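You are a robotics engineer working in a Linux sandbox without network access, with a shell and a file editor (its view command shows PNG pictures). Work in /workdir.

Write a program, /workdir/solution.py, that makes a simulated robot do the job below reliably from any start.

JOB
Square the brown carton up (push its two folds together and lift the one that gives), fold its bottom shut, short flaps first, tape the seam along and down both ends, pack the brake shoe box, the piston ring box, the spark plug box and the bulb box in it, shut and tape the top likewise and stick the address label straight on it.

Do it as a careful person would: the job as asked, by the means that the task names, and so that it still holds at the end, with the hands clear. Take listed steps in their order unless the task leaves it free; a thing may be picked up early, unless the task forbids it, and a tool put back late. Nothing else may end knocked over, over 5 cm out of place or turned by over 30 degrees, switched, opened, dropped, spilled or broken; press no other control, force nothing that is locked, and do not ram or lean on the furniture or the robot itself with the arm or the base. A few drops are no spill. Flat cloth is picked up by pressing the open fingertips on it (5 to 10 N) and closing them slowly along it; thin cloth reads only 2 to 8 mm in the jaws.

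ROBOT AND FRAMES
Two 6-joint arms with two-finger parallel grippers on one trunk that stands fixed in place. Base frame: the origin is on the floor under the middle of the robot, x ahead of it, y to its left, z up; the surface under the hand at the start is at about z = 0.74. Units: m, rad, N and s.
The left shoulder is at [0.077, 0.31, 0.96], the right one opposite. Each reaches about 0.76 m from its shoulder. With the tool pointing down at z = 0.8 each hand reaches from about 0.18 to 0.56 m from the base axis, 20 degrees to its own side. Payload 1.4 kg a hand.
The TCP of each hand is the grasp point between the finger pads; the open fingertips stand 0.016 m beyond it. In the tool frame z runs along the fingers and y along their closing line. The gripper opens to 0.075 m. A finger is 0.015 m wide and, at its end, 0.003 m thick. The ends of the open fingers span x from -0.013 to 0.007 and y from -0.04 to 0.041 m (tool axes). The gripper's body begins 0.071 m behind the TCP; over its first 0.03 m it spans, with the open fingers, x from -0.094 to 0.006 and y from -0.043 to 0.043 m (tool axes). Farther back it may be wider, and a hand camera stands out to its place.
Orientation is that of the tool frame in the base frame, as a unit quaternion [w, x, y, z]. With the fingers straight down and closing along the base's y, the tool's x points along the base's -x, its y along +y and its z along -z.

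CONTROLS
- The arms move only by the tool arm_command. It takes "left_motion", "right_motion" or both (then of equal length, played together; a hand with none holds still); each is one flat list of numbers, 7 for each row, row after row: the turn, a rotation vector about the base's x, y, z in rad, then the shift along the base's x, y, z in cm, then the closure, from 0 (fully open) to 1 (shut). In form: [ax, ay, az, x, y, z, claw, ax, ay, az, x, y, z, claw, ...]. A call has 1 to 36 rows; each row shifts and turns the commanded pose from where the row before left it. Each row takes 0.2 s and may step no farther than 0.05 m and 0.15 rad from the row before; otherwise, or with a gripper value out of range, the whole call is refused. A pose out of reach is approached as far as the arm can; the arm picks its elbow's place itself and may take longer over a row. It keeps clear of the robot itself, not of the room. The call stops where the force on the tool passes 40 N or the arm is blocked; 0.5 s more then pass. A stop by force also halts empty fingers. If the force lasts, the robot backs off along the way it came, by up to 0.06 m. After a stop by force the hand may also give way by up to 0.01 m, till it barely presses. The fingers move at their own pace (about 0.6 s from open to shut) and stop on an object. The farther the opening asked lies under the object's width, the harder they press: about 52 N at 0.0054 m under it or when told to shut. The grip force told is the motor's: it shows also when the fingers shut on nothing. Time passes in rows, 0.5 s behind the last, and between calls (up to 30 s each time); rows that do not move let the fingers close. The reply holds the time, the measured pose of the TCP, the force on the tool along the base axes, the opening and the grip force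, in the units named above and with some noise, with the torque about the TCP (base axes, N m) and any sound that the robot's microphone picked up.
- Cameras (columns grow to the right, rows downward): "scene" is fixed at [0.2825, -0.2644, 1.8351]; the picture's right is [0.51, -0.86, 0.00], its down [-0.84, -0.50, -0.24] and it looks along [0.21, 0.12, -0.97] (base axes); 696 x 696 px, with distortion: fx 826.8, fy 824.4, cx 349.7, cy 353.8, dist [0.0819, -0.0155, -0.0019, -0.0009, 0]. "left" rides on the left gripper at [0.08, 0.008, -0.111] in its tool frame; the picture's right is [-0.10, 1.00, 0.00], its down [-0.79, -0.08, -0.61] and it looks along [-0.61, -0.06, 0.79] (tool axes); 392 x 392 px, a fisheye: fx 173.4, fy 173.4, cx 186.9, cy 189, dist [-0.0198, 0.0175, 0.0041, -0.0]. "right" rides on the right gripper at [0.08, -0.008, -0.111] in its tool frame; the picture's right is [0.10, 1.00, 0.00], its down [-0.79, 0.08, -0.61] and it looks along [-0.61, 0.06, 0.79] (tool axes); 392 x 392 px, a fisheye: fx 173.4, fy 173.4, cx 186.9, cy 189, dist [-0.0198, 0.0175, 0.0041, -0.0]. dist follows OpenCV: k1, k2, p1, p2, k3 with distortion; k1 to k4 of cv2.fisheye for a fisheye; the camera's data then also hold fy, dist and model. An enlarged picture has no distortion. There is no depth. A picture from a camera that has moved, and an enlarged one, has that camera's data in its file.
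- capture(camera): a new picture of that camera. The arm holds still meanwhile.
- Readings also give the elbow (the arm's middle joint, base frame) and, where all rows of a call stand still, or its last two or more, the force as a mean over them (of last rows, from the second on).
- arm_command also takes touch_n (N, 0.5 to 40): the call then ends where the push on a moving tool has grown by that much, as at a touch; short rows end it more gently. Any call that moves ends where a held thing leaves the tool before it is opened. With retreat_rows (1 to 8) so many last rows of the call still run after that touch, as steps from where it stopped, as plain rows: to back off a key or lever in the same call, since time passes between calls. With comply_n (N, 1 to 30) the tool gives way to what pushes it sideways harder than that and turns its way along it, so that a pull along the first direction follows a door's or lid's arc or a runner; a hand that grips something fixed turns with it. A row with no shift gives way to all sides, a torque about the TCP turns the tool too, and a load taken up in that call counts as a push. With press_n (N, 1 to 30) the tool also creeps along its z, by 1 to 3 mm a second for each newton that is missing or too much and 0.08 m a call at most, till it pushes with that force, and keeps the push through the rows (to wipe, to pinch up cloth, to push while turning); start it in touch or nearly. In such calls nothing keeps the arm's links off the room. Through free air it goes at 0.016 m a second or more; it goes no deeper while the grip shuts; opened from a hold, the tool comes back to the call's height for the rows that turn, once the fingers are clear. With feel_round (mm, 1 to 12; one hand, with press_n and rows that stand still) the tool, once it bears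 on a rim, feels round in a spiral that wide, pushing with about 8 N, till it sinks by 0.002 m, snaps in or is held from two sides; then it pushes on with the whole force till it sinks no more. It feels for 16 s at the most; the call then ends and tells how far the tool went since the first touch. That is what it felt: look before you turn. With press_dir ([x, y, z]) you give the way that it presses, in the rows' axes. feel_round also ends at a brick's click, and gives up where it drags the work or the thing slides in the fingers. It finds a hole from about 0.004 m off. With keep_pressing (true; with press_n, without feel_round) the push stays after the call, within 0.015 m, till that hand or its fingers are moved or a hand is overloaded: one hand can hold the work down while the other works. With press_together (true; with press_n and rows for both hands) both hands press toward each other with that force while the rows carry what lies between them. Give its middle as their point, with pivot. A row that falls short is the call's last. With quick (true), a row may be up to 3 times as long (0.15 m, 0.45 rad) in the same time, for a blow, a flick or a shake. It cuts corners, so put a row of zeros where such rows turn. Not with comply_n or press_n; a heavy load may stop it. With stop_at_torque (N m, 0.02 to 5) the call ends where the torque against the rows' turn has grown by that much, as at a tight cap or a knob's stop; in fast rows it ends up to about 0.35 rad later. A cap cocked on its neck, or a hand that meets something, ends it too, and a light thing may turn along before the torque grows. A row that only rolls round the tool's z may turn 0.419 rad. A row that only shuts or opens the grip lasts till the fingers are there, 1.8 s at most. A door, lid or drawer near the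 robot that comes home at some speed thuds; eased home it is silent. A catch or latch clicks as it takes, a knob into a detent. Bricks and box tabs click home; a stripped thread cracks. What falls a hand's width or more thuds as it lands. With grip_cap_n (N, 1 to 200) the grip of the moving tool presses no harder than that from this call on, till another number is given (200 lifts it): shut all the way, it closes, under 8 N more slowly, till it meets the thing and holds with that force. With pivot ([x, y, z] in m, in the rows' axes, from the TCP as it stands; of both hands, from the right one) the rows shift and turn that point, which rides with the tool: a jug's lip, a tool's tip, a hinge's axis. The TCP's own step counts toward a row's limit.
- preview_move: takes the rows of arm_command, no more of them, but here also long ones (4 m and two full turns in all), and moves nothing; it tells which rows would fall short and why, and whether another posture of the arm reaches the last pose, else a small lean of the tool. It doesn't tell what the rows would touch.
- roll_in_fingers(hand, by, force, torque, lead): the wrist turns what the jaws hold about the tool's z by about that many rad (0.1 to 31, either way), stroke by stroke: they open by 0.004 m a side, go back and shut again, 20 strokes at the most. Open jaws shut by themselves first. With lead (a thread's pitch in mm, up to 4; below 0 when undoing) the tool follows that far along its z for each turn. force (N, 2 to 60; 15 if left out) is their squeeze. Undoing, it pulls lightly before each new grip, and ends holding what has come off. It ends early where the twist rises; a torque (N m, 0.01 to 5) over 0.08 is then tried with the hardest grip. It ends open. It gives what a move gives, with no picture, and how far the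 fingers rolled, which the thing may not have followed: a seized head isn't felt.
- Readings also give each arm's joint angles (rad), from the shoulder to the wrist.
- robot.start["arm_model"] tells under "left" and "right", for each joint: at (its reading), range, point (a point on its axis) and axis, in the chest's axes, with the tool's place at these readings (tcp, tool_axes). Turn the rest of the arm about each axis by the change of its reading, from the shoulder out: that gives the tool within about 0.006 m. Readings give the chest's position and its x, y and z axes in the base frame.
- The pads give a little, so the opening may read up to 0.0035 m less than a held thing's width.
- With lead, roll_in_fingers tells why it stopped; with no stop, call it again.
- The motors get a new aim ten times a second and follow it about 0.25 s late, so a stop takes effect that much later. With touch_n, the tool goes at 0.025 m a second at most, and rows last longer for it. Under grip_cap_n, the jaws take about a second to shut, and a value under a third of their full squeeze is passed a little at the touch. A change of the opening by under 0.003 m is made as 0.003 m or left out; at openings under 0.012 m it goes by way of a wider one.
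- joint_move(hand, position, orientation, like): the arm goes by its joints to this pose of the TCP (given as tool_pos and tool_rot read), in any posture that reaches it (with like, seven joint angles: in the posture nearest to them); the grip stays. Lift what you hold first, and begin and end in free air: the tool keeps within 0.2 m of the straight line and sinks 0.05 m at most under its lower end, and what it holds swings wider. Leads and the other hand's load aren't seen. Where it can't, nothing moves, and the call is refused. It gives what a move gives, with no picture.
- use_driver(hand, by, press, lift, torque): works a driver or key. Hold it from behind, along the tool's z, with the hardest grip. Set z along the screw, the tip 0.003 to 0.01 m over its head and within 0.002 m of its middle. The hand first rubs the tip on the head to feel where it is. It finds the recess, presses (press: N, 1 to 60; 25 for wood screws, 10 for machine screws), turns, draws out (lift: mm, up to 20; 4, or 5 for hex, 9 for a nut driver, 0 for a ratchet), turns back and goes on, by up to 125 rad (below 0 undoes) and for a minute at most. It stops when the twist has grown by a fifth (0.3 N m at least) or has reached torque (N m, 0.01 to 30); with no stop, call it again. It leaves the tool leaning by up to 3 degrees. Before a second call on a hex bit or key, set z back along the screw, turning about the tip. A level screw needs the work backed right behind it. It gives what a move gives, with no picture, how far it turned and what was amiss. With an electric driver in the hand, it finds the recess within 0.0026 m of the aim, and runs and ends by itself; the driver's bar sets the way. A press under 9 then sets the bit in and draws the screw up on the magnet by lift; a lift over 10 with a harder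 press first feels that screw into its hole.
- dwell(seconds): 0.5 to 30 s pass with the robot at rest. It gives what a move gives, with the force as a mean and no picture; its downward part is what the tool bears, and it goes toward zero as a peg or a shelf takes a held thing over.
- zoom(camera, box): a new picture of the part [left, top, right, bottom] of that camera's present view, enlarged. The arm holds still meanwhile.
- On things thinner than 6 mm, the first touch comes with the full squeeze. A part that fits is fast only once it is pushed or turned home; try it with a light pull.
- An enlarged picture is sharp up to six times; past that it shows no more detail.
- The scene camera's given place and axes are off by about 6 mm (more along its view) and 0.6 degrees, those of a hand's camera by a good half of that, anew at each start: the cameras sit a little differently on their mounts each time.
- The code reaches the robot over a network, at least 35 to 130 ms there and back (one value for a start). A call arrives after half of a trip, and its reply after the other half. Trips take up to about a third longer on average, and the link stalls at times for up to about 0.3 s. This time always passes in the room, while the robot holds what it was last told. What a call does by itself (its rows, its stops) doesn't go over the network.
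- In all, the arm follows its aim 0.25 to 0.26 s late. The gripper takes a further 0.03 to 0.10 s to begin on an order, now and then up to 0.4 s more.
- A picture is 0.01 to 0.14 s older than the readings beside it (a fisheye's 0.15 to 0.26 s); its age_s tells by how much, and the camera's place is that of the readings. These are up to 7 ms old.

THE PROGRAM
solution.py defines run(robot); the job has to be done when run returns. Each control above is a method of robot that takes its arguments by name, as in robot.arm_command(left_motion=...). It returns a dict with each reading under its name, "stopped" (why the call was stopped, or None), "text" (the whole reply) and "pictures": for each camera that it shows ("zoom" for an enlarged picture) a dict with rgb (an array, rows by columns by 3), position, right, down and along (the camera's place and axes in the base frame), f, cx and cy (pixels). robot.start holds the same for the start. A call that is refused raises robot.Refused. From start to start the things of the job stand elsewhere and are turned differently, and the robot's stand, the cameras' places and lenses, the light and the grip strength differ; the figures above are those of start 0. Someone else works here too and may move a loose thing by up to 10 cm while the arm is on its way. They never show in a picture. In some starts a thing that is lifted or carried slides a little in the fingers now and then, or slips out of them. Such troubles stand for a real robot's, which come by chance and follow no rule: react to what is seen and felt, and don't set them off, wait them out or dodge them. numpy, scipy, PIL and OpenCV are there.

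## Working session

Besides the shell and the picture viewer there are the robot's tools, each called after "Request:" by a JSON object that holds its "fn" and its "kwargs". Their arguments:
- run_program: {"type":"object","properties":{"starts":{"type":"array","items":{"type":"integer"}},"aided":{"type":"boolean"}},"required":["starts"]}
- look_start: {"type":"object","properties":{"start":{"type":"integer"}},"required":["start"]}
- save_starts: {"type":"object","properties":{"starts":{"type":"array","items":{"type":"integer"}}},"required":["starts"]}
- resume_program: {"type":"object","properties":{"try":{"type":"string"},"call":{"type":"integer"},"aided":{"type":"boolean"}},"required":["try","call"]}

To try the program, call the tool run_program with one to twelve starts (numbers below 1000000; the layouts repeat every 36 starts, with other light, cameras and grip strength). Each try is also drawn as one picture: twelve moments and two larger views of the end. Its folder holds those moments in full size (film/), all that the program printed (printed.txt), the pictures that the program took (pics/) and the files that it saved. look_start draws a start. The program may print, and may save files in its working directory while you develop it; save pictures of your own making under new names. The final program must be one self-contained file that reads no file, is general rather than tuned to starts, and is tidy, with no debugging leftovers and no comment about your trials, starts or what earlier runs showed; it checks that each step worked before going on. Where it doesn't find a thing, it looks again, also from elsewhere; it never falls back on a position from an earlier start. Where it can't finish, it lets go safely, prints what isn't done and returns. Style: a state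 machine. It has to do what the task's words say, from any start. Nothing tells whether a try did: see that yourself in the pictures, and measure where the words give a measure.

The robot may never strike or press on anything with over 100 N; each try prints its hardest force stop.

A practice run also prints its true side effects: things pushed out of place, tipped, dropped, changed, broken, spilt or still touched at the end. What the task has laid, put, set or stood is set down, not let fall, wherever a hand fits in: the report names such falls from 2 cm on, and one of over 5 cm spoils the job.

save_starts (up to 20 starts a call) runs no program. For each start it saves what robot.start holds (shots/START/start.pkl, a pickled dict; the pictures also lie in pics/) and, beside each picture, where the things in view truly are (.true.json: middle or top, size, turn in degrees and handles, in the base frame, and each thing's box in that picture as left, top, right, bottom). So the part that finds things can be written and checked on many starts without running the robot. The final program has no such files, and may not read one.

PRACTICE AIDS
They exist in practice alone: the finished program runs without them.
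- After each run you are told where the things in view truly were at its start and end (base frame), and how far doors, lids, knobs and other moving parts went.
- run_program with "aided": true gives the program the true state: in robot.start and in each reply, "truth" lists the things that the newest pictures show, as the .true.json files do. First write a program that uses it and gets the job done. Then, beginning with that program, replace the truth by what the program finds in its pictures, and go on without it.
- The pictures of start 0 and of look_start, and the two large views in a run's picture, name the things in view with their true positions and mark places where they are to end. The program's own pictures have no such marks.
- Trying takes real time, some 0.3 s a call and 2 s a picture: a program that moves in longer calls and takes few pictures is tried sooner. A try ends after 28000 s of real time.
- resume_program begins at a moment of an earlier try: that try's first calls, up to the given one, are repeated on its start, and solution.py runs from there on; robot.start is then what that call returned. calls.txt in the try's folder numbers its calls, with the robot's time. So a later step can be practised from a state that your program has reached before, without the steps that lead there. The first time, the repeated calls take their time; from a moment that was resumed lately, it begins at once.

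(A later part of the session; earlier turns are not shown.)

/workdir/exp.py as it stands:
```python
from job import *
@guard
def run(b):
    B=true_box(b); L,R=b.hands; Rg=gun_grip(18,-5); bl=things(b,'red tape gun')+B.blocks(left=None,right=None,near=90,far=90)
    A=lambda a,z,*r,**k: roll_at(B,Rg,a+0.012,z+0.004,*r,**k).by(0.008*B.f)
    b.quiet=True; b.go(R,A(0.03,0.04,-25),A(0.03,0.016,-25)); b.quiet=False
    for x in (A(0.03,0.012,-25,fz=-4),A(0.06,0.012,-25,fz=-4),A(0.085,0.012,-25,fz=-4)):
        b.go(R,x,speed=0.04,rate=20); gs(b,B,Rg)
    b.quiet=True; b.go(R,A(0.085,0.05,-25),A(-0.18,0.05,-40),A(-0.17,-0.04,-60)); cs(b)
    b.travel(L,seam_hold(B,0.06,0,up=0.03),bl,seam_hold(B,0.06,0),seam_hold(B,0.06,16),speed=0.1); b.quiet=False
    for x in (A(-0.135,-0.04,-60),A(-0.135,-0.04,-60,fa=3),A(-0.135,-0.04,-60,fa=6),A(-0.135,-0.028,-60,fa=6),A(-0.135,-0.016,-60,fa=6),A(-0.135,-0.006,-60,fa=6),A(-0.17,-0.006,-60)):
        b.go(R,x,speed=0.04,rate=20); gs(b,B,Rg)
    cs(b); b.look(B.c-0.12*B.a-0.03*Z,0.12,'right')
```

```bash
cd /workdir; ls; ls runs | tail -5; wc -l arm.py dev.py job.py exp.py; cat arm.py
```

```text
arm.py
dev.py
exp.py
job.py
kin.py
last.sh
mk.sh
montage.py
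old
pics
plot.py
rect.py
runs
s1.py
shots
solution.py
start0
stiff.py
tmp
044_start20
045_start20
046_start20
047_start20
048_start20
  444 arm.py
  106 dev.py
  139 job.py
   13 exp.py
  702 total
import numpy as np
from scipy.spatial.transform import Rotation

# --------------------------------------------------------------------------
# Geometry
# --------------------------------------------------------------------------
X, Y, Z = np.eye(3)
ZERO = np.zeros(3)
TABLE = 0.74


class Trouble(Exception):
    """A step did not work out."""


def vec(*numbers):
    return np.array(numbers, float)


def norm(v):
    return float(np.linalg.norm(v))


def unit(v):
    return np.asarray(v, float) / norm(v)


def sin(degrees):
    return np.sin(np.radians(degrees))


def cos(degrees):
    return np.cos(np.radians(degrees))


def wrap(degrees, period=360.0):
    return (degrees + period / 2) % period - period / 2


def heading(degrees):
    return vec(cos(degrees), sin(degrees), 0)


def bearing(v):
    return float(np.degrees(np.arctan2(v[1], v[0])))


def about(axis, radians):
    """The matrix of a turn about a unit axis, or a stack of them for many angles."""
    x, y, z = axis
    k = np.array([[0, -z, y], [z, 0, -x], [-y, x, 0]])
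    radians = np.asarray(radians)[..., None, None]
    return np.eye(3) + np.sin(radians) * k + (1 - np.cos(radians)) * (k @ k)


def rot(axis, degrees):
    return about(unit(axis), np.radians(degrees))


def turned(rotvec):
    return about(unit(rotvec), norm(rotvec)) if norm(rotvec) > 1e-12 else np.eye(3)


def rotvec(matrix):
    return Rotation.from_matrix(matrix).as_rotvec()


def frame(z, x):
    """The axes whose z is given and whose x lies as near to x as it can."""
    z = unit(z)
    x = unit(x - z * (x @ z))
    return np.column_stack([x, np.cross(z, x), z])


def tool(azimuth, tilt, roll=0.0):
    """Fingers down, raised by tilt toward azimuth and rolled about themselves."""
    return rot(Z, azimuth) @ rot(Y, -tilt) @ frame(-Z, -X) @ rot(Z, roll)


# --------------------------------------------------------------------------
# The arms
# --------------------------------------------------------------------------
JOINT_LOW = vec(-2.583, -1.536, 0.30, -1.536, 0.035, -2.059)
JOINT_HIGH = vec(3.019, 2.059, 3.054, 1.536, 3.107, 2.059)
STIFFNESS = vec(80, 80, 80, 10, 10, 10)                    # N m / rad
DEAD_BAND = vec(0.006, 0.019, 0.017, 0.018, 0.013, 0.012)  # rad, from friction
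DROOP = vec(0, -0.003, -0.003, 0, 0, 0)                    # rad
TIP = vec(-0.002, 0, 0.016)                                # the fingertips, tool axes
OPEN, SHUT = 0.0, 1.0
FINGER_BALLS = np.array(    # x, y, z, radius in tool axes, with the jaws shut
    [(x, side * r, z, r) for side in (1, -1)
     for x, z, r in ((-0.003, 0.011, 0.004), (-0.004, -0.008, 0.007), (-0.003, -0.035, 0.009),
                     (-0.035, -0.025, 0.007), (-0.065, -0.055, 0.007))])
HAND_BALLS = np.array(
    [(x, y, z, 0.008) for x in (-0.088, -0.044, 0.0) for y in (-0.037, 0, 0.037) for z in (-0.078, -0.098)]
    + [(0.03, 0, -0.125, 0.012), (0.055, 0, -0.125, 0.014), (0.08, 0, -0.111, 0.02),
       (-0.044, 0, -0.125, 0.035), (-0.044, 0, -0.166, 0.038), (-0.044, 0, -0.2, 0.038)])
NOTHING = np.zeros((0, 4))


def closure(width):
    return float(np.clip(1 - width / 0.075, 0, 1))


def opening(grip):
    return 0.075 * (1 - grip)


class Hand:
    """One arm: its kinematics, what it was last told and what it reads."""

    def __init__(self, name):
        self.name = name
        self.side = 1 if name == 'left' else -1
        self.base = vec(0.06, 0.3 * self.side, 0.96)
        self.q = None                 # joint angles as read
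        self.width = None             # opening as read
        self.sent = None              # commanded position and axes
        self.aim = None               # where it is meant to be
        self.sense = np.zeros(6)      # the way each joint last slid
        self.trim = np.zeros(6)       # learnt correction of the command
        self.load = (0.0, ZERO)       # weight and centre of what it carries
        self.carried = NOTHING        # balls that stand in for what it carries
        self.other = None

    def chain(self, q):
        """Position and axes of the tool, and each joint's point and axis (for one q or many)."""
        s = self.side
        steps = ((0.02, 0, 0), (0, 0, 0.264), (0.245, 0, 0.06), (0.074, 0, 0),
                 (0, 0, 0), (0.1663, 0, -0.044))
        axes = (-s * Z, Y, Y, Y, s * Z, -s * X)
        q = q - vec(0, 0, np.pi / 2, 0, np.pi / 2, 0)
        p, R, points, ways = self.base + 0 * q[..., :3], np.eye(3), [], []
        for i, (axis, step) in enumerate(zip(axes, steps)):
            R = R @ about(axis, q[..., i])
            points.append(p)
            ways.append(R @ axis)
            p = p + R @ step
        return p, R @ np.column_stack([-Z, Y, X]), np.stack(points, -2), np.stack(ways, -2)

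    def solve(self, p, R):
        """Joint angles for one pose or many, limits aside; too far a pose gives a stretched arm."""
        x, z = R[..., 0], R[..., 2]
        d = p - 0.1663 * z - 0.044 * x - self.base
        azimuth = np.arctan2(d[..., 1], d[..., 0])
        out = about(Z, azimuth) @ X
        aside = np.clip(z[..., 1] * out[..., 0] - z[..., 0] * out[..., 1], -1, 1)
        pitch = np.arctan2(-z[..., 2], (z * out).sum(-1))
        r, h = (d * out).sum(-1) - 0.02 - 0.074 * np.cos(pitch), d[..., 2] + 0.074 * np.sin(pitch)
        upper, fore = 0.264, np.hypot(0.245, 0.06)
        bend = np.arccos(np.clip((r * r + h * h - upper ** 2 - fore ** 2) / (2 * upper * fore), -1, 1))
        q2 = np.arctan2(r, h) - np.arctan2(fore * np.sin(bend), upper + fore * np.cos(bend))
        q3 = bend + np.arctan2(0.06, 0.245)
        q4 = wrap(pitch - q2 - q3 + np.pi / 2, 2 * np.pi)
        x0 = -np.sin(pitch)[..., None] * out - np.cos(pitch)[..., None] * Z
        q6 = -self.side * np.arctan2((x * np.cross(z, x0)).sum(-1), (x * x0).sum(-1))
        return np.stack([-self.side * azimuth, q2, q3, q4, np.pi / 2 + self.side * np.arcsin(aside), q6], -1)

    def balls(self, q, width):
        """Centres and radii of balls that stand in for forearm, hand and fingers."""
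        p, R, joints, _ = self.chain(q)
        fingers = FINGER_BALLS + np.outer(np.sign(FINGER_BALLS[:, 1]), vec(0, width / 2, 0, 0))
        own = np.vstack([fingers, HAND_BALLS, self.carried])
        elbow, wrist = joints[..., 2:3, :], joints[..., 3:4, :]
        arm = elbow + vec(0, 0.25, 0.5, 0.75, 1)[:, None] * (wrist - elbow)
        centres = p[..., None, :] + own[:, :3] @ np.swapaxes(R, -1, -2)
        return np.concatenate([centres, arm], -2), np.r_[own[:, 3], 0.05, 0.045, 0.04, 0.04, 0.04]

    def gaps(self, q, blocks, width=0.0, table=TABLE):
        """The least gap to the table, the other arm and the blocks, for one q or many."""
        centres, radii = self.balls(q, width)
        others, their_radii = self.other.balls(self.other.q, self.other.width)
        apart = np.linalg.norm(centres[..., 1::3, None, :] - others[1::2], axis=-1)
        gaps = [(centres[..., 2] - radii).min(-1) - table,
                (apart - radii[1::3, None] - their_radii[1::2]).min((-1, -2)) - 0.02]
        return np.min(gaps + [(block.distance(centres) - radii).min(-1) for block in blocks], axis=0)

    def route(self, goal, blocks, margin=0.03):
        """Joint angles by way of which the arm gets to the goal with room to spare."""
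        ends = np.array([self.angles(self.aim), self.angles(goal)])
        width = max(self.width, opening(goal.grip if goal.grip is not None else self.aim.grip))
        at_ends = self.gaps(ends, blocks, width)
        chance = np.random.default_rng(0)
        best, spread = ends[0] + vec(1, 2)[:, None] / 3 * (ends[1] - ends[0]), 0.0
        for spread in (0.0, 0.25, 0.5, 0.25, 0.12):
            vias = best + spread * chance.normal(size=(100 if spread else 1, 2, 6)) * vec(1, 1, 1, 1, 1, 0.4)
            vias = np.clip(np.concatenate([best[None], vias]), JOINT_LOW + 0.05, JOINT_HIGH - 0.05)
            knots = np.concatenate([0 * vias[:, :1] + ends[0], vias, 0 * vias[:, :1] + ends[1]], 1)
            q = np.concatenate([np.linspace(knots[:, i], knots[:, i + 1], 9, axis=1) for i in range(3)], 1)
            strides = np.linalg.norm(np.diff(q, axis=1, prepend=q[:, :1]) * vec(4, 4, 4, 2, 2, 1) / 10, axis=-1)
            gone = np.cumsum(strides, 1)
            wanted = np.minimum(margin, np.minimum(at_ends[0] + 0.2 * gone, at_ends[1] + 0.2 * (gone[:, -1:] - gone)))
            lack = np.maximum(wanted - self.gaps(q, blocks, width) - 0.003, 0).max(1)
            pick = np.argmin(gone[:, -1] + 50 * lack)
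            best = vias[pick]
            if spread == 0 and lack[pick] == 0:
                break
        if lack[pick] > margin:
            raise Trouble('there is no free way for the %s hand' % self.name)
        return best

    def aim_at(self, q, grip=None):
        p, R = self.chain(q)[:2]
        return Aim(p + R @ TIP, R, grip)

    def angles(self, aim):
        return self.solve(aim.point - aim.R @ aim.at, aim.R)

    def command(self, aim):
        """The joint command under which the soft arm holds this aim, friction aside."""
        q = self.angles(aim)
        p, R, points, ways = self.chain(q)
        weight, centre = self.load
        torque = (np.cross(aim.point - points, aim.push) + aim.twist
                  + np.cross(p + R @ centre - points, weight * Z))
        return q + (torque * ways).sum(1) / STIFFNESS + DROOP

    def room(self, *aims):
        """How far, in degrees, the joints stay from their limits at these aims."""
        qs = np.array([q for aim in aims for q in (self.angles(aim), self.command(aim))])
        return float(np.degrees(np.minimum(qs - JOINT_LOW, JOINT_HIGH - qs).min()))

    @property
    def R(self):
        return self.chain(self.q)[1]

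    def point(self, at=TIP):
        """Where a point that rides with the tool is read to be."""
        p, R = self.chain(self.q)[:2]
        return p + R @ at


class Aim:
    """A pose of a hand, given by the place of the tool's point `at`, and its push there."""

    def __init__(self, point, R, grip=None, push=ZERO, at=TIP, twist=ZERO):
        self.point, self.R, self.grip = np.asarray(point, float), R, grip
        self.push, self.at, self.twist = push, at, twist

    def but(self, **changes):
        return Aim(**{**vars(self), **changes})

    def by(self, shift, **changes):
        return self.but(point=self.point + shift, **changes)

    def about(self, at):
        """The same pose, told by another point of the tool."""
        point = self.point + self.R @ (at - self.at)
        return self.but(point=point, at=at, twist=self.twist + np.cross(self.point - point, self.push))

    def toward(self, other, share):
        a = self.about(other.at)
        mixed = {k: getattr(a, k) + share * (getattr(other, k) - getattr(a, k))
                 for k in ('point', 'push', 'twist')}
        return other.but(R=turned(share * rotvec(other.R @ a.R.T)) @ a.R, **mixed)


class Arms:
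    """Moves both hands along lists of aims, making up for their softness and friction."""

    def __init__(self, robot):
        self.robot = robot
        self.left, self.right = self.hands = Hand('left'), Hand('right')
        self.left.other, self.right.other = self.right, self.left
        self.read(robot.start)
        for hand in self.hands:
            self.restart(hand, OPEN)

    def read(self, reply):
        for hand in self.hands:
            if hand.name + '_tool_pos' in reply:
                w, x, y, z = reply[hand.name + '_tool_rot']
                hand.q = hand.solve(np.array(reply[hand.name + '_tool_pos']),
                                    Rotation.from_quat([x, y, z, w]).as_matrix())
                hand.width = reply[hand.name + '_gripper_width']
        return reply

    @staticmethod
    def restart(hand, grip):
        """After a stop the command lies where the hand is."""
        hand.sent = hand.chain(hand.q)[:2]
        hand.aim = Aim(hand.point(), hand.R, grip)
        hand.sense, hand.trim = np.zeros(6), np.zeros(6)

    def move(self, left=None, right=None, speed=0.12, rate=40.0, hold=0, free=0, **options):
        """Each hand goes through its aims, both in step (m/s, degrees/s); the first `free` by the joints."""
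        plans = {hand: aims if isinstance(aims, list) else [aims]
                 for hand, aims in zip(self.hands, (left, right)) if aims is not None}
        steps = {hand: [] for hand in plans}
        for i in range(max(map(len, plans.values()))):
            legs = {}
            for hand, aims in plans.items():
                a, b = steps[hand][-1] if i else hand.aim, aims[min(i, len(aims) - 1)]
                legs[hand] = a, b.but(grip=a.grip) if b.grip is None else b
            count = max(self.rows_for(a, b, speed, rate) for a, b in legs.values())
            for hand, (a, b) in legs.items():
                qa, qb = hand.angles(a), hand.angles(b)
                for share in np.arange(1, count + 1) / count:
                    step = a.toward(b, share)
                    if i < free:
                        p, step.R = hand.chain(qa + share * (qb - qa))[:2]
                        step.point = p + step.R @ step.at
                    steps[hand].append(step)
        commands = {hand: self.commands(hand, steps[hand]) for hand in plans}
        self.play({hand: c + c[-1:] * hold for hand, c in commands.items()}, **options)

    @staticmethod
    def rows_for(a, b, speed, rate):
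        a = a.about(b.at)
        seconds = max(norm(b.point - a.point) / speed, np.degrees(norm(rotvec(b.R @ a.R.T))) / rate,
                      norm(b.push - a.push) / 15)
        return max(1, int(np.ceil(seconds / 0.2 - 1e-6)))

    @staticmethod
    def commands(hand, steps):
        """Joint commands that lead each joint by its dead band the way it is to slide."""
        commands, before = [], hand.angles(hand.aim)
        for step in steps:
            q = hand.angles(step)
            hand.sense = np.clip(hand.sense + (q - before) / 0.002, -1, 1)
            commands.append((hand.command(step) + hand.sense * DEAD_BAND + hand.trim, step.grip))
            before = q
        hand.aim = steps[-1]
        return commands

    def play(self, commands, **options):
        rows = {hand: [] for hand in commands}
        for entries in zip(*commands.values()):
            shifts = {}
            for hand, (q, grip) in zip(commands, entries):
                p, R = hand.chain(np.clip(q, JOINT_LOW + 0.004, JOINT_HIGH - 0.004))[:2]
                shifts[hand] = rotvec(R @ hand.sent[1].T), p - hand.sent[0], grip
                hand.sent = p, R
            parts = 1 + int(max(max(norm(turn) / 0.145, norm(shift) / 0.048) for turn, shift, _ in shifts.values()))
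            for hand, (turn, shift, grip) in shifts.items():
                rows[hand] += [[*(turn / parts), *(100 * shift / parts), grip]] * parts
        for first in range(0, len(next(iter(rows.values()))), 36):
            motions = {hand.name + '_motion': [float(x) for row in rows[hand][first:first + 36] for x in row]
                       for hand in rows}
            reply = self.read(self.robot.arm_command(**motions, **options))
            why = reply['stopped'] or next((key for key in reply if 'out of reach' in key), None)
            if why:
                for hand in rows:
                    self.restart(hand, motions[hand.name + '_motion'][-1])
                raise Trouble('a move was cut short: ' + why[:90])

    @staticmethod
    def learn(*hands, gain=0.8):
        """Adds what a hand still lacks of its aim to its further commands."""
        for hand in hands:
            hand.trim = hand.trim + gain * (hand.angles(hand.aim) - hand.q)

    def settle(self, *hands):
        """In free air, takes out what is left between the aim and the readings."""
        commands = {}
        for hand in hands:
            error = hand.angles(hand.aim) - hand.q
            hand.sense = np.where(abs(error) > 0.15 * DEAD_BAND, np.sign(error), hand.sense)
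            hand.trim = hand.trim + error
            commands[hand] = [(hand.command(hand.aim) + hand.sense * DEAD_BAND + hand.trim, hand.aim.grip)] * 2
        self.play(commands)

    def go(self, hand, *aims, **options):
        self.move(**{hand.name: list(aims)}, **options)

    def travel(self, hand, goal, blocks, *then, **options):
        """Round the blocks to the goal, and from there straight on through further aims."""
        vias = [hand.aim_at(q, goal.grip) for q in hand.route(goal, blocks)]
        self.go(hand, *vias, goal, *then, free=3, **{'speed': 0.25, 'rate': 60, **options})

    def shift(self, hand, by, **options):
        self.go(hand, hand.aim.by(by), **options)

    def grip(self, hand, grip, **options):
        self.go(hand, hand.aim.but(grip=grip), hold=3, **options)


# --------------------------------------------------------------------------
# Choosing how to hold a hand
# --------------------------------------------------------------------------
class Block:
    """A box in the room."""

    def __init__(self, centre, size, R=np.eye(3)):
        self.centre, self.size, self.R = np.asarray(centre, float), np.asarray(size, float), R

    def distance(self, points):
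        d = abs((points - self.centre) @ self.R) - self.size / 2
        return np.linalg.norm(np.maximum(d, 0), axis=-1) + np.minimum(d.max(-1), 0)

    def moved(self, centre, turn=np.eye(3)):
        return Block(centre, self.size, turn @ self.R)


def merit(hand, aims, blocks=(), room=20.0, gap=0.02, table=TABLE):
    """1 where joints and hand have all the room asked for at every aim, below 0 where they have none.

    The aims may hold stacks of candidate poses; blocks is one list for all aims, or a list for each.
    """
    lists = blocks if blocks and isinstance(blocks[0], list) else [blocks] * len(aims)
    joints = free = 1.5
    for aim, near in zip(aims, lists):
        q = hand.angles(aim)
        joints = np.minimum(joints, np.degrees(np.minimum(q - JOINT_LOW, JOINT_HIGH - q).min(-1)) / room)
        free = np.minimum(free, hand.gaps(q, near, opening(aim.grip or 0), table) / gap)
    return np.minimum(joints, free) + 0.05 * (joints + free)


def cone(axis, toward, leans, swings, rolls):
    """A stack of tool axes that lean from axis toward a direction swung about it, in several rolls."""
    stack = []
    for lean in leans:
        for swing in swings if lean else swings[:1]:
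            side = rot(axis, swing) @ unit(toward - axis * (toward @ axis))
            base = frame(cos(lean) * axis + sin(lean) * side, sin(lean) * axis - cos(lean) * side)
            stack.append(base @ rot(Z, np.array(rolls)))
    return np.concatenate(stack)


def choose(hand, aims, stacks, blocks, steady=1.0, **wishes):
    """Gives each aim the axes from its stack that leave most room and need least turning.

    Returns the aims and the worst merit among them.
    """
    stacks = stacks if isinstance(stacks, list) else [stacks] * len(aims)
    lists = blocks if blocks and isinstance(blocks[0], list) else [blocks] * len(aims)
    total, before, trail = 0.0, None, []
    for aim, stack, near in zip(aims, stacks, lists):
        q = hand.angles(aim.but(R=stack))
        keep = np.argsort(np.maximum(JOINT_LOW - q, q - JOINT_HIGH).max(1))
        keep = keep[:max(20, int(((q > JOINT_LOW) & (q < JOINT_HIGH)).all(1).sum()))]
        q, scores = q[keep], merit(hand, [aim.but(R=stack[keep])], near, **wishes)
        source = None
        if before is not None:
            costs = total + steady * ((q[:, None] - before) ** 2).sum(-1)
            source, total = costs.argmin(1), costs.min(1)
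        total, before = total + np.exp(-3 * np.maximum(scores, -3)), q
        trail.append((stack[keep], scores, source))
    pick, chosen, worst = int(np.argmin(total)), [], np.inf
    for aim, (stack, scores, source) in zip(aims[::-1], trail[::-1]):
        chosen.insert(0, aim.but(R=stack[pick]))
        worst = min(worst, scores[pick])
        pick = pick if source is None else source[pick]
    return chosen, worst
```

```bash
cd /workdir; cat dev.py; cat job.py; cat mk.sh last.sh
```

```text
from arm import *
import pickle,glob,os,sys
np.set_printoptions(precision=3,suppress=True,linewidth=170)
def print(*a):
    with open('out.txt','a') as f: f.write(' '.join(str(x).replace('array','').replace('np.float64','') for x in a)+'\n')
def mm(v): return np.round(np.asarray(v)*1000).astype(int)
def project(pic,P):
    d=np.atleast_2d(P)-pic['position']; x=d@pic['right'];y=d@pic['down'];z=d@pic['along']
    m=pic.get('model'); fy=pic.get('fy',pic['f'])
    if m=='fisheye':
        r=np.hypot(x,y)+1e-12; t=np.arctan2(r,z); k=pic['dist']; td=t*(1+k[0]*t**2+k[1]*t**4+k[2]*t**6+k[3]*t**8); a,b=x/r*td,y/r*td
    else:
        a,b=x/z,y/z
        if m=='radial':
            k1,k2,p1,p2,k3=pic['dist']; r2=a*a+b*b; g=1+k1*r2+k2*r2*r2+k3*r2**3
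            a,b=a*g+2*p1*a*b+p2*(r2+2*a*a),b*g+p1*(r2+2*b*b)+2*p2*a*b
    return np.column_stack([pic['cx']+pic['f']*a,pic['cy']+fy*b])
def plain(o):
    if isinstance(o,Aim): return ('Aim',vars(o))
    return o
class Dev(Arms):
    def __init__(s,robot):
        s.T={}; s.mem={}; s.n=-1; s.cam=robot.start.get('pictures',{}).get('scene'); s.seen=[]; s.quiet=False
        super().__init__(robot); s.L,s.Rt=s.left,s.right
        if s.clock>0:
            best=[]
            for f in sorted(glob.glob('/workdir/runs/*/log.pkl'),key=os.path.getmtime)[::-1][:60]:
                with open(f,'rb') as fh:
                    while fh.peek(1):
                        e=pickle.load(fh)
                        if abs(e['t']-s.clock)<31: best.append((np.abs(np.array(e['q'])-[h.q for h in s.hands]).max()+0.01*abs(e['t']-s.clock),len(best),f,e))
            d,_,f,e=min(best); print('resumed',f[14:-8],e['n'],'dt %.2f d %.3f'%(e['t']-s.clock,d))
            s.T={**e['T'],**s.T}; s.mem=e['mem']; s.n=e['n']; s.cam=e['cam']
            for h,d in zip(s.hands,e['h']):
                h.sent,h.sense,h.trim,h.load=d[:4]; h.aim=Aim(**d[4])
                if len(d)>5: h.carried=d[5]
    def read(s,r):
        s.n+=1
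        if 'clock' in r: s.clock=r['clock']
        if 'left_force' in r: s.last=r
        for t in r.get('truth',[]): s.T[t['name'].replace('brown carton ','')]=t
        s.seen=[t['name'].replace('brown carton ','') for t in r.get('truth',[])]
        extra=[l for l in r.get('text','').split('\n') if 'sound' in l or 'heard' in l or 'thud' in l]
        if extra: print('  note',extra)
        return super().read(r)
    def log(s):
        with open('log.pkl','ab') as f:
            pickle.dump(dict(t=s.clock,n=s.n,T=s.T,seen=s.seen,mem=s.mem,q=[h.q for h in s.hands],cam=s.cam and {k:v for k,v in s.cam.items() if k!='rgb'},h=[(h.sent,h.sense,h.trim,h.load,vars(h.aim),h.carried) for h in s.hands]),f)
    def play(s,commands,**o):
        for h,c in commands.items():
            q=np.array([x[0] for x in c]); ov=np.maximum(JOINT_LOW-q,q-JOINT_HIGH).max(0)
            if ov.max()>0.02: print('  !limit',h.name,np.round(np.degrees(np.maximum(ov,0))))
        try: super().play(commands,**o)
        except Trouble as e: print('  STOP',e)
        s.log()
        if not s.quiet: s.show(*commands)
    def F(s,h): return np.array(s.last[h.name+'_force'])
    def show(s,*hs):
        print('#%d'%s.n,*['| %s %s e%s r%s F%s%s'%(h.name[0],mm(h.point(h.aim.at)),mm(h.point(h.aim.at)-h.aim.point),np.round(np.degrees(rotvec(h.R@h.aim.R.T))).astype(int),np.round(s.F(h)).astype(int),' w%.1f'%(h.width*1000) if 0.0005<h.width<0.074 else '') for h in hs])
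    def snap(s,cam='scene'):
        p=s.read(s.robot.capture(camera=cam))['pictures'][cam]
        if cam=='scene': s.cam=p
        s.log(); return p
    def wait(s,t): s.read(s.robot.dwell(seconds=t)); s.log()
    def look(s,P,half=0.2,cam='scene'):
        if cam=='scene':
            if s.cam is None: s.snap()
            c=s.cam
        else:
            h=getattr(s,cam); R=h.R; sg=h.side
            c=dict(position=h.point(vec(.08,.008*sg,-.111)),right=R@[-.1*sg,1,0],down=R@[-.79,-.08*sg,-.61],along=R@[-.61,-.06*sg,.79],f=173.4,cx=190,cy=190,model='fisheye',dist=[0,0,0,0])
        u,v=project(c,P)[0]; W=696 if cam=='scene' else 392
        a=min(W/2,half*c['f']/norm(np.array(P)-c['position'])); u=np.clip(u,a,W-a); v=np.clip(v,a,W-a)
        r=s.read(s.robot.zoom(camera=cam,box=[int(u-a),int(v-a),int(u+a),int(v+a)]))['pictures']['zoom']; s.log(); return r
def guard(f):
    def run(robot):
        import traceback
        try: f(Dev(robot))
        except Exception: print(traceback.format_exc()[-700:])
    return run
def cpose(b):
    """middle of the front wall, carton axes (u,t,n), opening angle"""
    th=[b.T[n]['now'] if n!='back wall' else 180-b.T[n]['now'] for n in ('left wall','right wall','back wall') if n in b.seen] or [b.T['left wall']['now']]
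    t=th[0]; e=vec(cos(t),0,sin(t)); m=vec(-sin(t),0,cos(t)); A=vec(-.12,0,.00175); B=A+.24*X
    M={'brown carton':('centre',0*X),'left wall':('centre',A+.085*e+.00175*m),'right wall':('centre',B+.085*e-.00175*m),'back wall':('centre',A+.17*e+.12*X+.00175*Z)}
    for s,nm in ((-1,'bottom'),(1,'top')):
        M['front %s flap'%nm]=('pivot',s*.0507*Y); M['back %s flap'%nm]=('pivot',M['back wall'][1]+s*.0507*Y)
        for k in ('left','right'): M['%s %s flap'%(k,nm)]=('pivot',M[k+' wall'][1]+s*.0468*Y)
    ns=[n for n in M if n in b.seen]; P=np.array([M[n][1] for n in ns]); Q=np.array([b.T[n][M[n][0]] for n in ns])
    if len(ns)<3: print('  !cpose few',ns)
    R=Rotation.align_vectors(Q-Q.mean(0),P-P.mean(0))[0].as_matrix()
    return Q.mean(0)-R@P.mean(0),R,t
def cmid(b):
    O,R,t=cpose(b); return O+R@vec(.085*cos(t),0,.00175+.085*sin(t)),R
def cs(b):
    O,R,t=cpose(b); print('   C',mm(cmid(b)[0]),('u',np.round(R[:,0],2),'t',np.round(R[:,1],2)) if 0.01<abs(R[2,1])<0.9995 else 'yaw %.0f'%bearing(R[:,0]),'th %.1f'%t,' '.join('%s=%d%s'%(''.join(w[0] for w in n.split()[:2]),t['now'],'' if n in b.seen else '?') for n,t in sorted(b.T.items()) if 'flap' in n and abs(t['now'])>1.5),[n for n in b.seen if 'tape' in n and 'gun' not in n] or '')


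def things(b,*skip):
    out=[Block((0,0,0.85),(0.12,0.3,0.3)),Block((0.80,-0.165,0.87),(0.2,0.42,0.27))]
    for n,t in b.T.items():
        if n in skip or not (n.endswith('box') or n in('label feeder','red tape gun') or 'leaflet' in n or 'sheet' in n): continue
        out.append(Block(t['centre'],t['size'],rot(Z,t['yaw'])))
    return out
def tube(b,size=(0.247,0.274,0.177)):
    c,R=cmid(b); return Block(c,size,R)
from dev import *
def roll_path(c,Rc,edge,yaw,slant,side,off,lead=12,reach=0.137):
    """c,Rc: lying tube (Rc=[u,t,n], t away from the robot); edge: where the far lower edge ends"""
    E=vec(0,reach,-0.0885); H=vec(0,-0.0507,0.0868); P=vec(off,-0.137+0.016,0.0868)
    Rt=frame(vec(sin(slant),cos(slant),0),side*vec(cos(slant),-sin(slant),0))
    e0=c+Rc@E; out=[]; y0=bearing(Rc[:,1])
    for phi,k,dz,ld in ((0,0,0,0),(10,0.1,0.004,8),(22,0.5,0.008,10),(34,0.9,0.006,12),(45,1,0.0,12),(57,1,-0.004,10),(70,1,-0.004,2),(80,1,-0.002,-6),(90,1,0,-16)):
        R=rot(Z,y0+k*(yaw-y0))@np.column_stack([-Y,X,Z])@rot(X,-phi); e=e0+k*(edge-e0)+dz*Z
        F=R@rot(X,-ld); h=e+R@(H-E)
        out.append((Aim(h+F@(P-H),F@rot(X,-12*(phi==0))@Rt,SHUT,at=ZERO),Block(e-R@E,vec(0.247,0.274,0.177),R)))
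    return out
def stand_up(b,edge,yaw=0):
    c,Rc=cmid(b); h=b.left
    opts=[(s,sd,o) for s in (20,30,40) for sd in (1,-1) for o in (-0.06,-0.03,0)]
    def score(a):
        p=roll_path(c,Rc,edge,yaw,*a); return merit(h,[x[0] for x in p])+2*a[2]
    a=max(opts,key=score); print(a,'%.2f'%score(a)); p=[x[0] for x in roll_path(c,Rc,edge,yaw,*a)]
    print([round(h.room(x)) for x in p])
    g=p[0].but(grip=closure(0.04)); pre=g.by(-0.06*Rc[:,1])
    b.travel(h,pre,things(b)+[tube(b)],g); cs(b); b.grip(h,SHUT); cs(b)
    for x in p[1:]: b.go(h,x,speed=0.1,rate=30); cs(b)
    b.grip(h,closure(0.04)); cs(b)
    b.shift(h,-0.05*h.aim.R[:,2]+0.02*Z); cs(b)

HALF={'left':0.12,'right':0.12,'near':0.085,'far':0.085}
CARD,FLAP=0.0035,0.086
class Box:
    """A carton that stands: middle on the table, bearing of its forward axis, height of the long flaps' creases"""
    def __init__(s,xy,yaw,rim):
        s.c=vec(xy[0],xy[1],rim); s.f=heading(yaw); s.a=np.cross(Z,s.f); s.angle=dict.fromkeys(HALF,0.0)
        s.R=np.column_stack([s.f,s.a,Z])
    def out(s,k): return {'left':s.a,'right':-s.a,'near':-s.f,'far':s.f}[k]
    def crease(s,k): return s.c+HALF[k]*s.out(k)-(0.004*Z if HALF[k]>0.1 else 0)
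    def axes(s,k,al):
        o=s.out(k); return cos(al)*Z-sin(al)*o, cos(al)*o+sin(al)*Z
    def on(s,k,al,r,off=0.0,side=0.0):
        d,n=s.axes(k,al); return s.crease(k)+r*d+(CARD+off)*n+side*np.cross(Z,s.out(k))
    def blocks(s,**angles):
        out=[]
        for k,al in {**s.angle,**angles}.items():
            o=s.out(k); e=np.cross(Z,o); w=0.17 if HALF[k]>0.1 else 0.24; cr=s.crease(k); h=cr[2]-TABLE
            out.append(Block(cr+CARD/2*o-h/2*Z,(CARD,w,h),np.column_stack([o,e,Z])))
            if al is not None:
                d,n=s.axes(k,al); out.append(Block(s.on(k,al,FLAP/2,-CARD/2),(CARD,w,FLAP),np.column_stack([n,e,d])))
        return out
def true_box(b):
    c,R=cmid(b); up='bottom' if R[2,1]<0 else 'top'; n=R[:,2]; sg=np.sign(n[0])
    B=Box(c,bearing(n*sg),c[2]+0.0507)
    lr=('left','right') if R[1,0]<0 else ('right','left'); nf=('front','back') if sg>0 else ('back','front')
    for k,nm in zip(('left','right','near','far'),lr+nf): B.angle[k]=b.T['%s %s flap'%(nm,up)]['now']
    return B
def moment(k,al): return (0.15+0.25*np.radians(al))*(1 if HALF[k]>0.1 else 1.4)
def fold_plan(b,B,h,k,path,side=0.0,others=lambda al:{}):
    o=B.out(k); aims=[Aim(B.on(k,al,r,0.012,side),None,SHUT) for al,r in path]
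    st=cone(-Z,-o,(0,15,30,45,60),range(-75,76,25),range(0,360,20))
    stacks=[st[st[:,:,2]@-B.axes(k,al)[1]>0.45] for al,r in path]
    aims,m=choose(h,aims,stacks,[things(b)+B.blocks(**{k:al},**others(al)) for al,r in path],gap=0.015)
    print(h.name,k,'m%.2f'%m,[(np.round(a.R[:,2],1),np.round(a.R[:,0],1)) for a in (aims[0],aims[-1])])
    return [a.but(point=B.on(k,al,r,0.002,side),push=-moment(k,al)/r*B.axes(k,al)[1]) for a,(al,r) in zip(aims,path)]


def pad_plan(b,B,h,k,path,w=0.034,others=lambda al:{},sides=(0,)):
    o=B.out(k); st=cone(-Z,-o,(0,12,24,36,48,60),range(-180,180,30),range(0,360,15)); res=[]
    for s in (1,-1):
      for side in sides:
        aims=[];stacks=[]
        for al,r in path:
            n=B.axes(k,al)[1]; aims.append(Aim(B.on(k,al,r,0.012,side),None,closure(w),at=vec(-0.003,s*w/2,0.016)))
            pad=s*st[:,:,1]@n; along=-st[:,:,2]@n
            stacks.append(st[(pad>np.interp(al,[30,75],[0.55,-0.15]))&(along>0.35)])
        res.append(choose(h,aims,stacks,[things(b)+B.blocks(**{k:al},**others(al)) for al,r in path],gap=0.015)+(s,side))
    aims,m,s,side=max(res,key=lambda x:x[1])
    print(h.name,k,'m%.2f'%m,s,side,[(np.round(a.R[:,2],1),np.round(a.R[:,1],1)) for a in (aims[0],aims[3],aims[-1])])
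    out=[]
    for a,(al,r) in zip(aims,path):
        ps=np.interp(al,[0,50,90,135],[50,0,0,-30]); F=moment(k,al)/(r*sin(ps+al))
        out.append(a.but(point=B.on(k,al,r,0.001,side),push=-F*(cos(ps)*Z+sin(ps)*o)))
    return out

def ori(o,lam,flip=1): return frame(-cos(lam)*Z-sin(lam)*o, flip*(cos(lam)*o-sin(lam)*Z))
def carry(b,B,h,k,xy,yaw,depth=0.02):
    """pinch upright flap k from above and set the box at xy, yaw"""
    B2=Box(xy,yaw,B.c[2]); turn=B2.R@B.R.T; o=B.out(k); e=np.cross(Z,o); best=[]
    for sl in range(-60,61,10):
      for s in (1,-1):
        for side in (-0.04,0,0.04):
            z=-cos(sl)*Z+sin(sl)*e; R=frame(z,s*np.cross(o,z))
            a=Aim(B.on(k,0,FLAP-depth,-CARD/2,side),R,SHUT,at=ZERO); c=Aim(B2.on(k,0,FLAP-depth,-CARD/2,side),turn@R,SHUT,at=ZERO)
            best.append((float(merit(h,[a.by(0.05*Z),a,a.toward(c,.5),c,c.by(0.05*Z)]))-abs(sl)/300-abs(side),len(best),a,c))
    m,_,a,c=max(best); print('carry m%.2f'%m,a.R[:,2],a.R[:,0])
    g=a.but(grip=closure(0.04)); b.travel(h,g.by(0.055*Z),things(b)+B.blocks(),g,speed=0.15); b.grip(h,SHUT)
    b.go(h,a.by(0.006*Z),a.toward(c,.5).by(0.006*Z),c.by(0.006*Z),c,speed=0.08,rate=30); b.grip(h,closure(0.04)); b.shift(h,0.055*Z); cs(b)
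def pair_fold(b,B,path,r=0.064,w=0.06):
    out=[]
    for h,k in ((b.left,'left'),(b.right,'right')):
        o=B.out(k); out.append([Aim(B.on(k,al,r,0.003),ori(o,lam),closure(w),push=-moment(k,al)/r*B.axes(k,al)[1]) for al,lam in path])
        print([round(h.room(a)) for a in out[-1]])
    return out

GRASP=vec(-0.056,-0.0175,-0.002); ROLLER=vec(0.142,-0.052,0.0)
def gun_grip(beta,gamma=0,rev=1): return rot(X,gamma)@frame(sin(beta)*X-cos(beta)*Z,rev*X)
def gun_axes(pull,lean):
    e=48-lean
    x=-cos(e)*pull-sin(e)*Z; y=-sin(e)*pull+cos(e)*Z
    return np.column_stack([x,y,np.cross(x,y)])
def gun_aim(P,pull,lean,Rg,push=ZERO): return Aim(P,gun_axes(pull,lean)@Rg,SHUT,push=push,at=Rg.T@(ROLLER-GRASP))

def hook(B,al,lam,tilt,side,w=0.04,r=0.066,k=0.6):
    z=unit(-Z-np.tan(np.radians(lam))*B.a+np.tan(np.radians(tilt))*B.f); y=unit(B.f-z*(z@B.f)); x=np.cross(y,z)
    s=1 if x@B.a>0 else -1
    return Aim(B.on('far',al,r,0.001,side),np.column_stack([s*x,s*y,z]),closure(w),at=vec(-0.002,s*w/2,0.016),push=-k*moment('far',al)/r*B.axes('far',al)[1])
def shove(B,al,lam,side,w=0.05,r=0.066,k=0.6):
    return Aim(B.on('near',al,r,0.003,side),ori(-B.f,lam),closure(w),push=-k*moment('near',al)/r*B.axes('near',al)[1])

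def pinch(B,al,lam=68,r=0.05,side=0.1,k='near'):
    d,n=B.axes(k,al)
    R=frame(-cos(lam)*d-sin(lam)*B.a,-d)
    return Aim(B.on(k,al,r,-CARD/2)+side*B.a,R,SHUT,at=ZERO)
def bar(B,lam=44,swing=-5,f=0.035): return Aim(B.c+0.012*B.a+f*B.f-0.003*Z,rot(Z,swing)@ori(-B.a,lam,-1),SHUT,at=vec(-0.045,0,-0.018))
def gun_now(b):
    g=b.T['red tape gun']; return np.array(g['centre']),rot(Z,g['yaw'])
def gun_take(c,G,Rg): return Aim(c+G@GRASP,G@Rg,closure(0.06),at=ZERO)
def seam_hold(B,side,force,lam=40,w=0.045,up=0.0): return Aim(B.c+side*B.a+(CARD+0.002+up)*Z,ori(B.a,lam),closure(w),push=-force*Z)
def gun_weight(h,Rg,on=True): h.load=(3.5*on,Rg.T@(vec(0.03,0,0)-GRASP))
def take_gun(b,Rg,blocks):
    R=b.right; a=gun_take(*gun_now(b),Rg); b.travel(R,a.by(0.06*Z),blocks); b.settle(R); b.go(R,a,speed=0.06); b.settle(R); b.grip(R,SHUT); gun_weight(R,Rg); R.trim*=0
    b.shift(R,0.05*Z)
def lay_gun(b,c,G,Rg):
    R=b.right; a=gun_take(c,G,Rg).but(grip=SHUT); b.go(R,a.by(0.04*Z)); b.settle(R); b.go(R,a,speed=0.04); gun_weight(R,Rg,False); b.go(R,a,hold=1); b.grip(R,closure(0.06)); R.trim*=0; b.shift(R,0.07*Z)
def gun_true(b,Rg):
    g=b.T['red tape gun']; G=b.right.R@Rg.T
    a=unit(G@[-.093,-.018,0]); t=unit(np.array(g['handles'][0])-g['centre']); G=turned(np.cross(a,t))@G
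    return np.array(g['centre']),G
def gs(b,B,Rg):
    c,G=gun_true(b,Rg); p=c+G@ROLLER-B.c-CARD*Z
    print('   roller a,f,z',mm([p@B.a,p@B.f,p[2]]),'lean %.0f'%(48-np.degrees(np.arctan2(-G[2,0],-G[:,0]@B.a))),'' if 'red tape gun' in b.seen else '(old)')
def gun_balls(Rg): return np.array([[*(Rg.T@(p-GRASP)),r] for p,r in ((vec(0.037,0.008,0),0.058),(ROLLER,0.025),(vec(0.1,-0.03,0),0.03),(vec(-0.13,-0.018,0),0.016))])
def roll_at(B,Rg,a,z,lean,fa=0,fz=0): return gun_aim(B.c+a*B.a+(CARD+z)*Z,B.a,lean,Rg,push=fa*B.a+fz*Z)
def tapes(b): print('   ',[(n,{k:v for k,v in b.T[n].items() if k!='name'}) for n in b.seen if 'tape' in n and 'gun' not in n] or '')
#!/bin/bash
# concatenates the given modules into solution.py
python3 - "$@" <<'P'
import sys,re
out=[]
for f in sys.argv[1:]:
    s=open(f).read()
    s=s.split("if __name__=='__main__':")[0]
    s=re.sub(r'^from (kin|lib|dev|vis|arm|job|eye) import \*\n','',s,flags=re.M)
    out.append(s)
src='import json,time\n'+'\n'.join(out)
compile(src,'solution.py','exec')
open('solution.py','w').write(src)
P
#!/bin/bash
cd /workdir; d=$(ls -dt runs/* | head -1); echo $d $(tail -1 $d/calls.txt); grep -v "^ *$" $d/out.txt | python3 -c "
import sys,re
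t=sys.stdin.read().replace('\n   C ',' C'); t=re.sub(r' +',' ',t); t=t.replace('[ ','[').replace('( ','(')
print('\n'.join(l[:240] for l in t.strip().split('\n')[-${3:-60}:]))"
rm -f tmp/a.png; f=$(ls $d/pics/*.png 2>/dev/null | grep -v '/000_' | tail -n ${4:-6}); [ -n "$f" ] && python3 montage.py ${1:-3} ${2:-500} tmp/a.png $f; true
```

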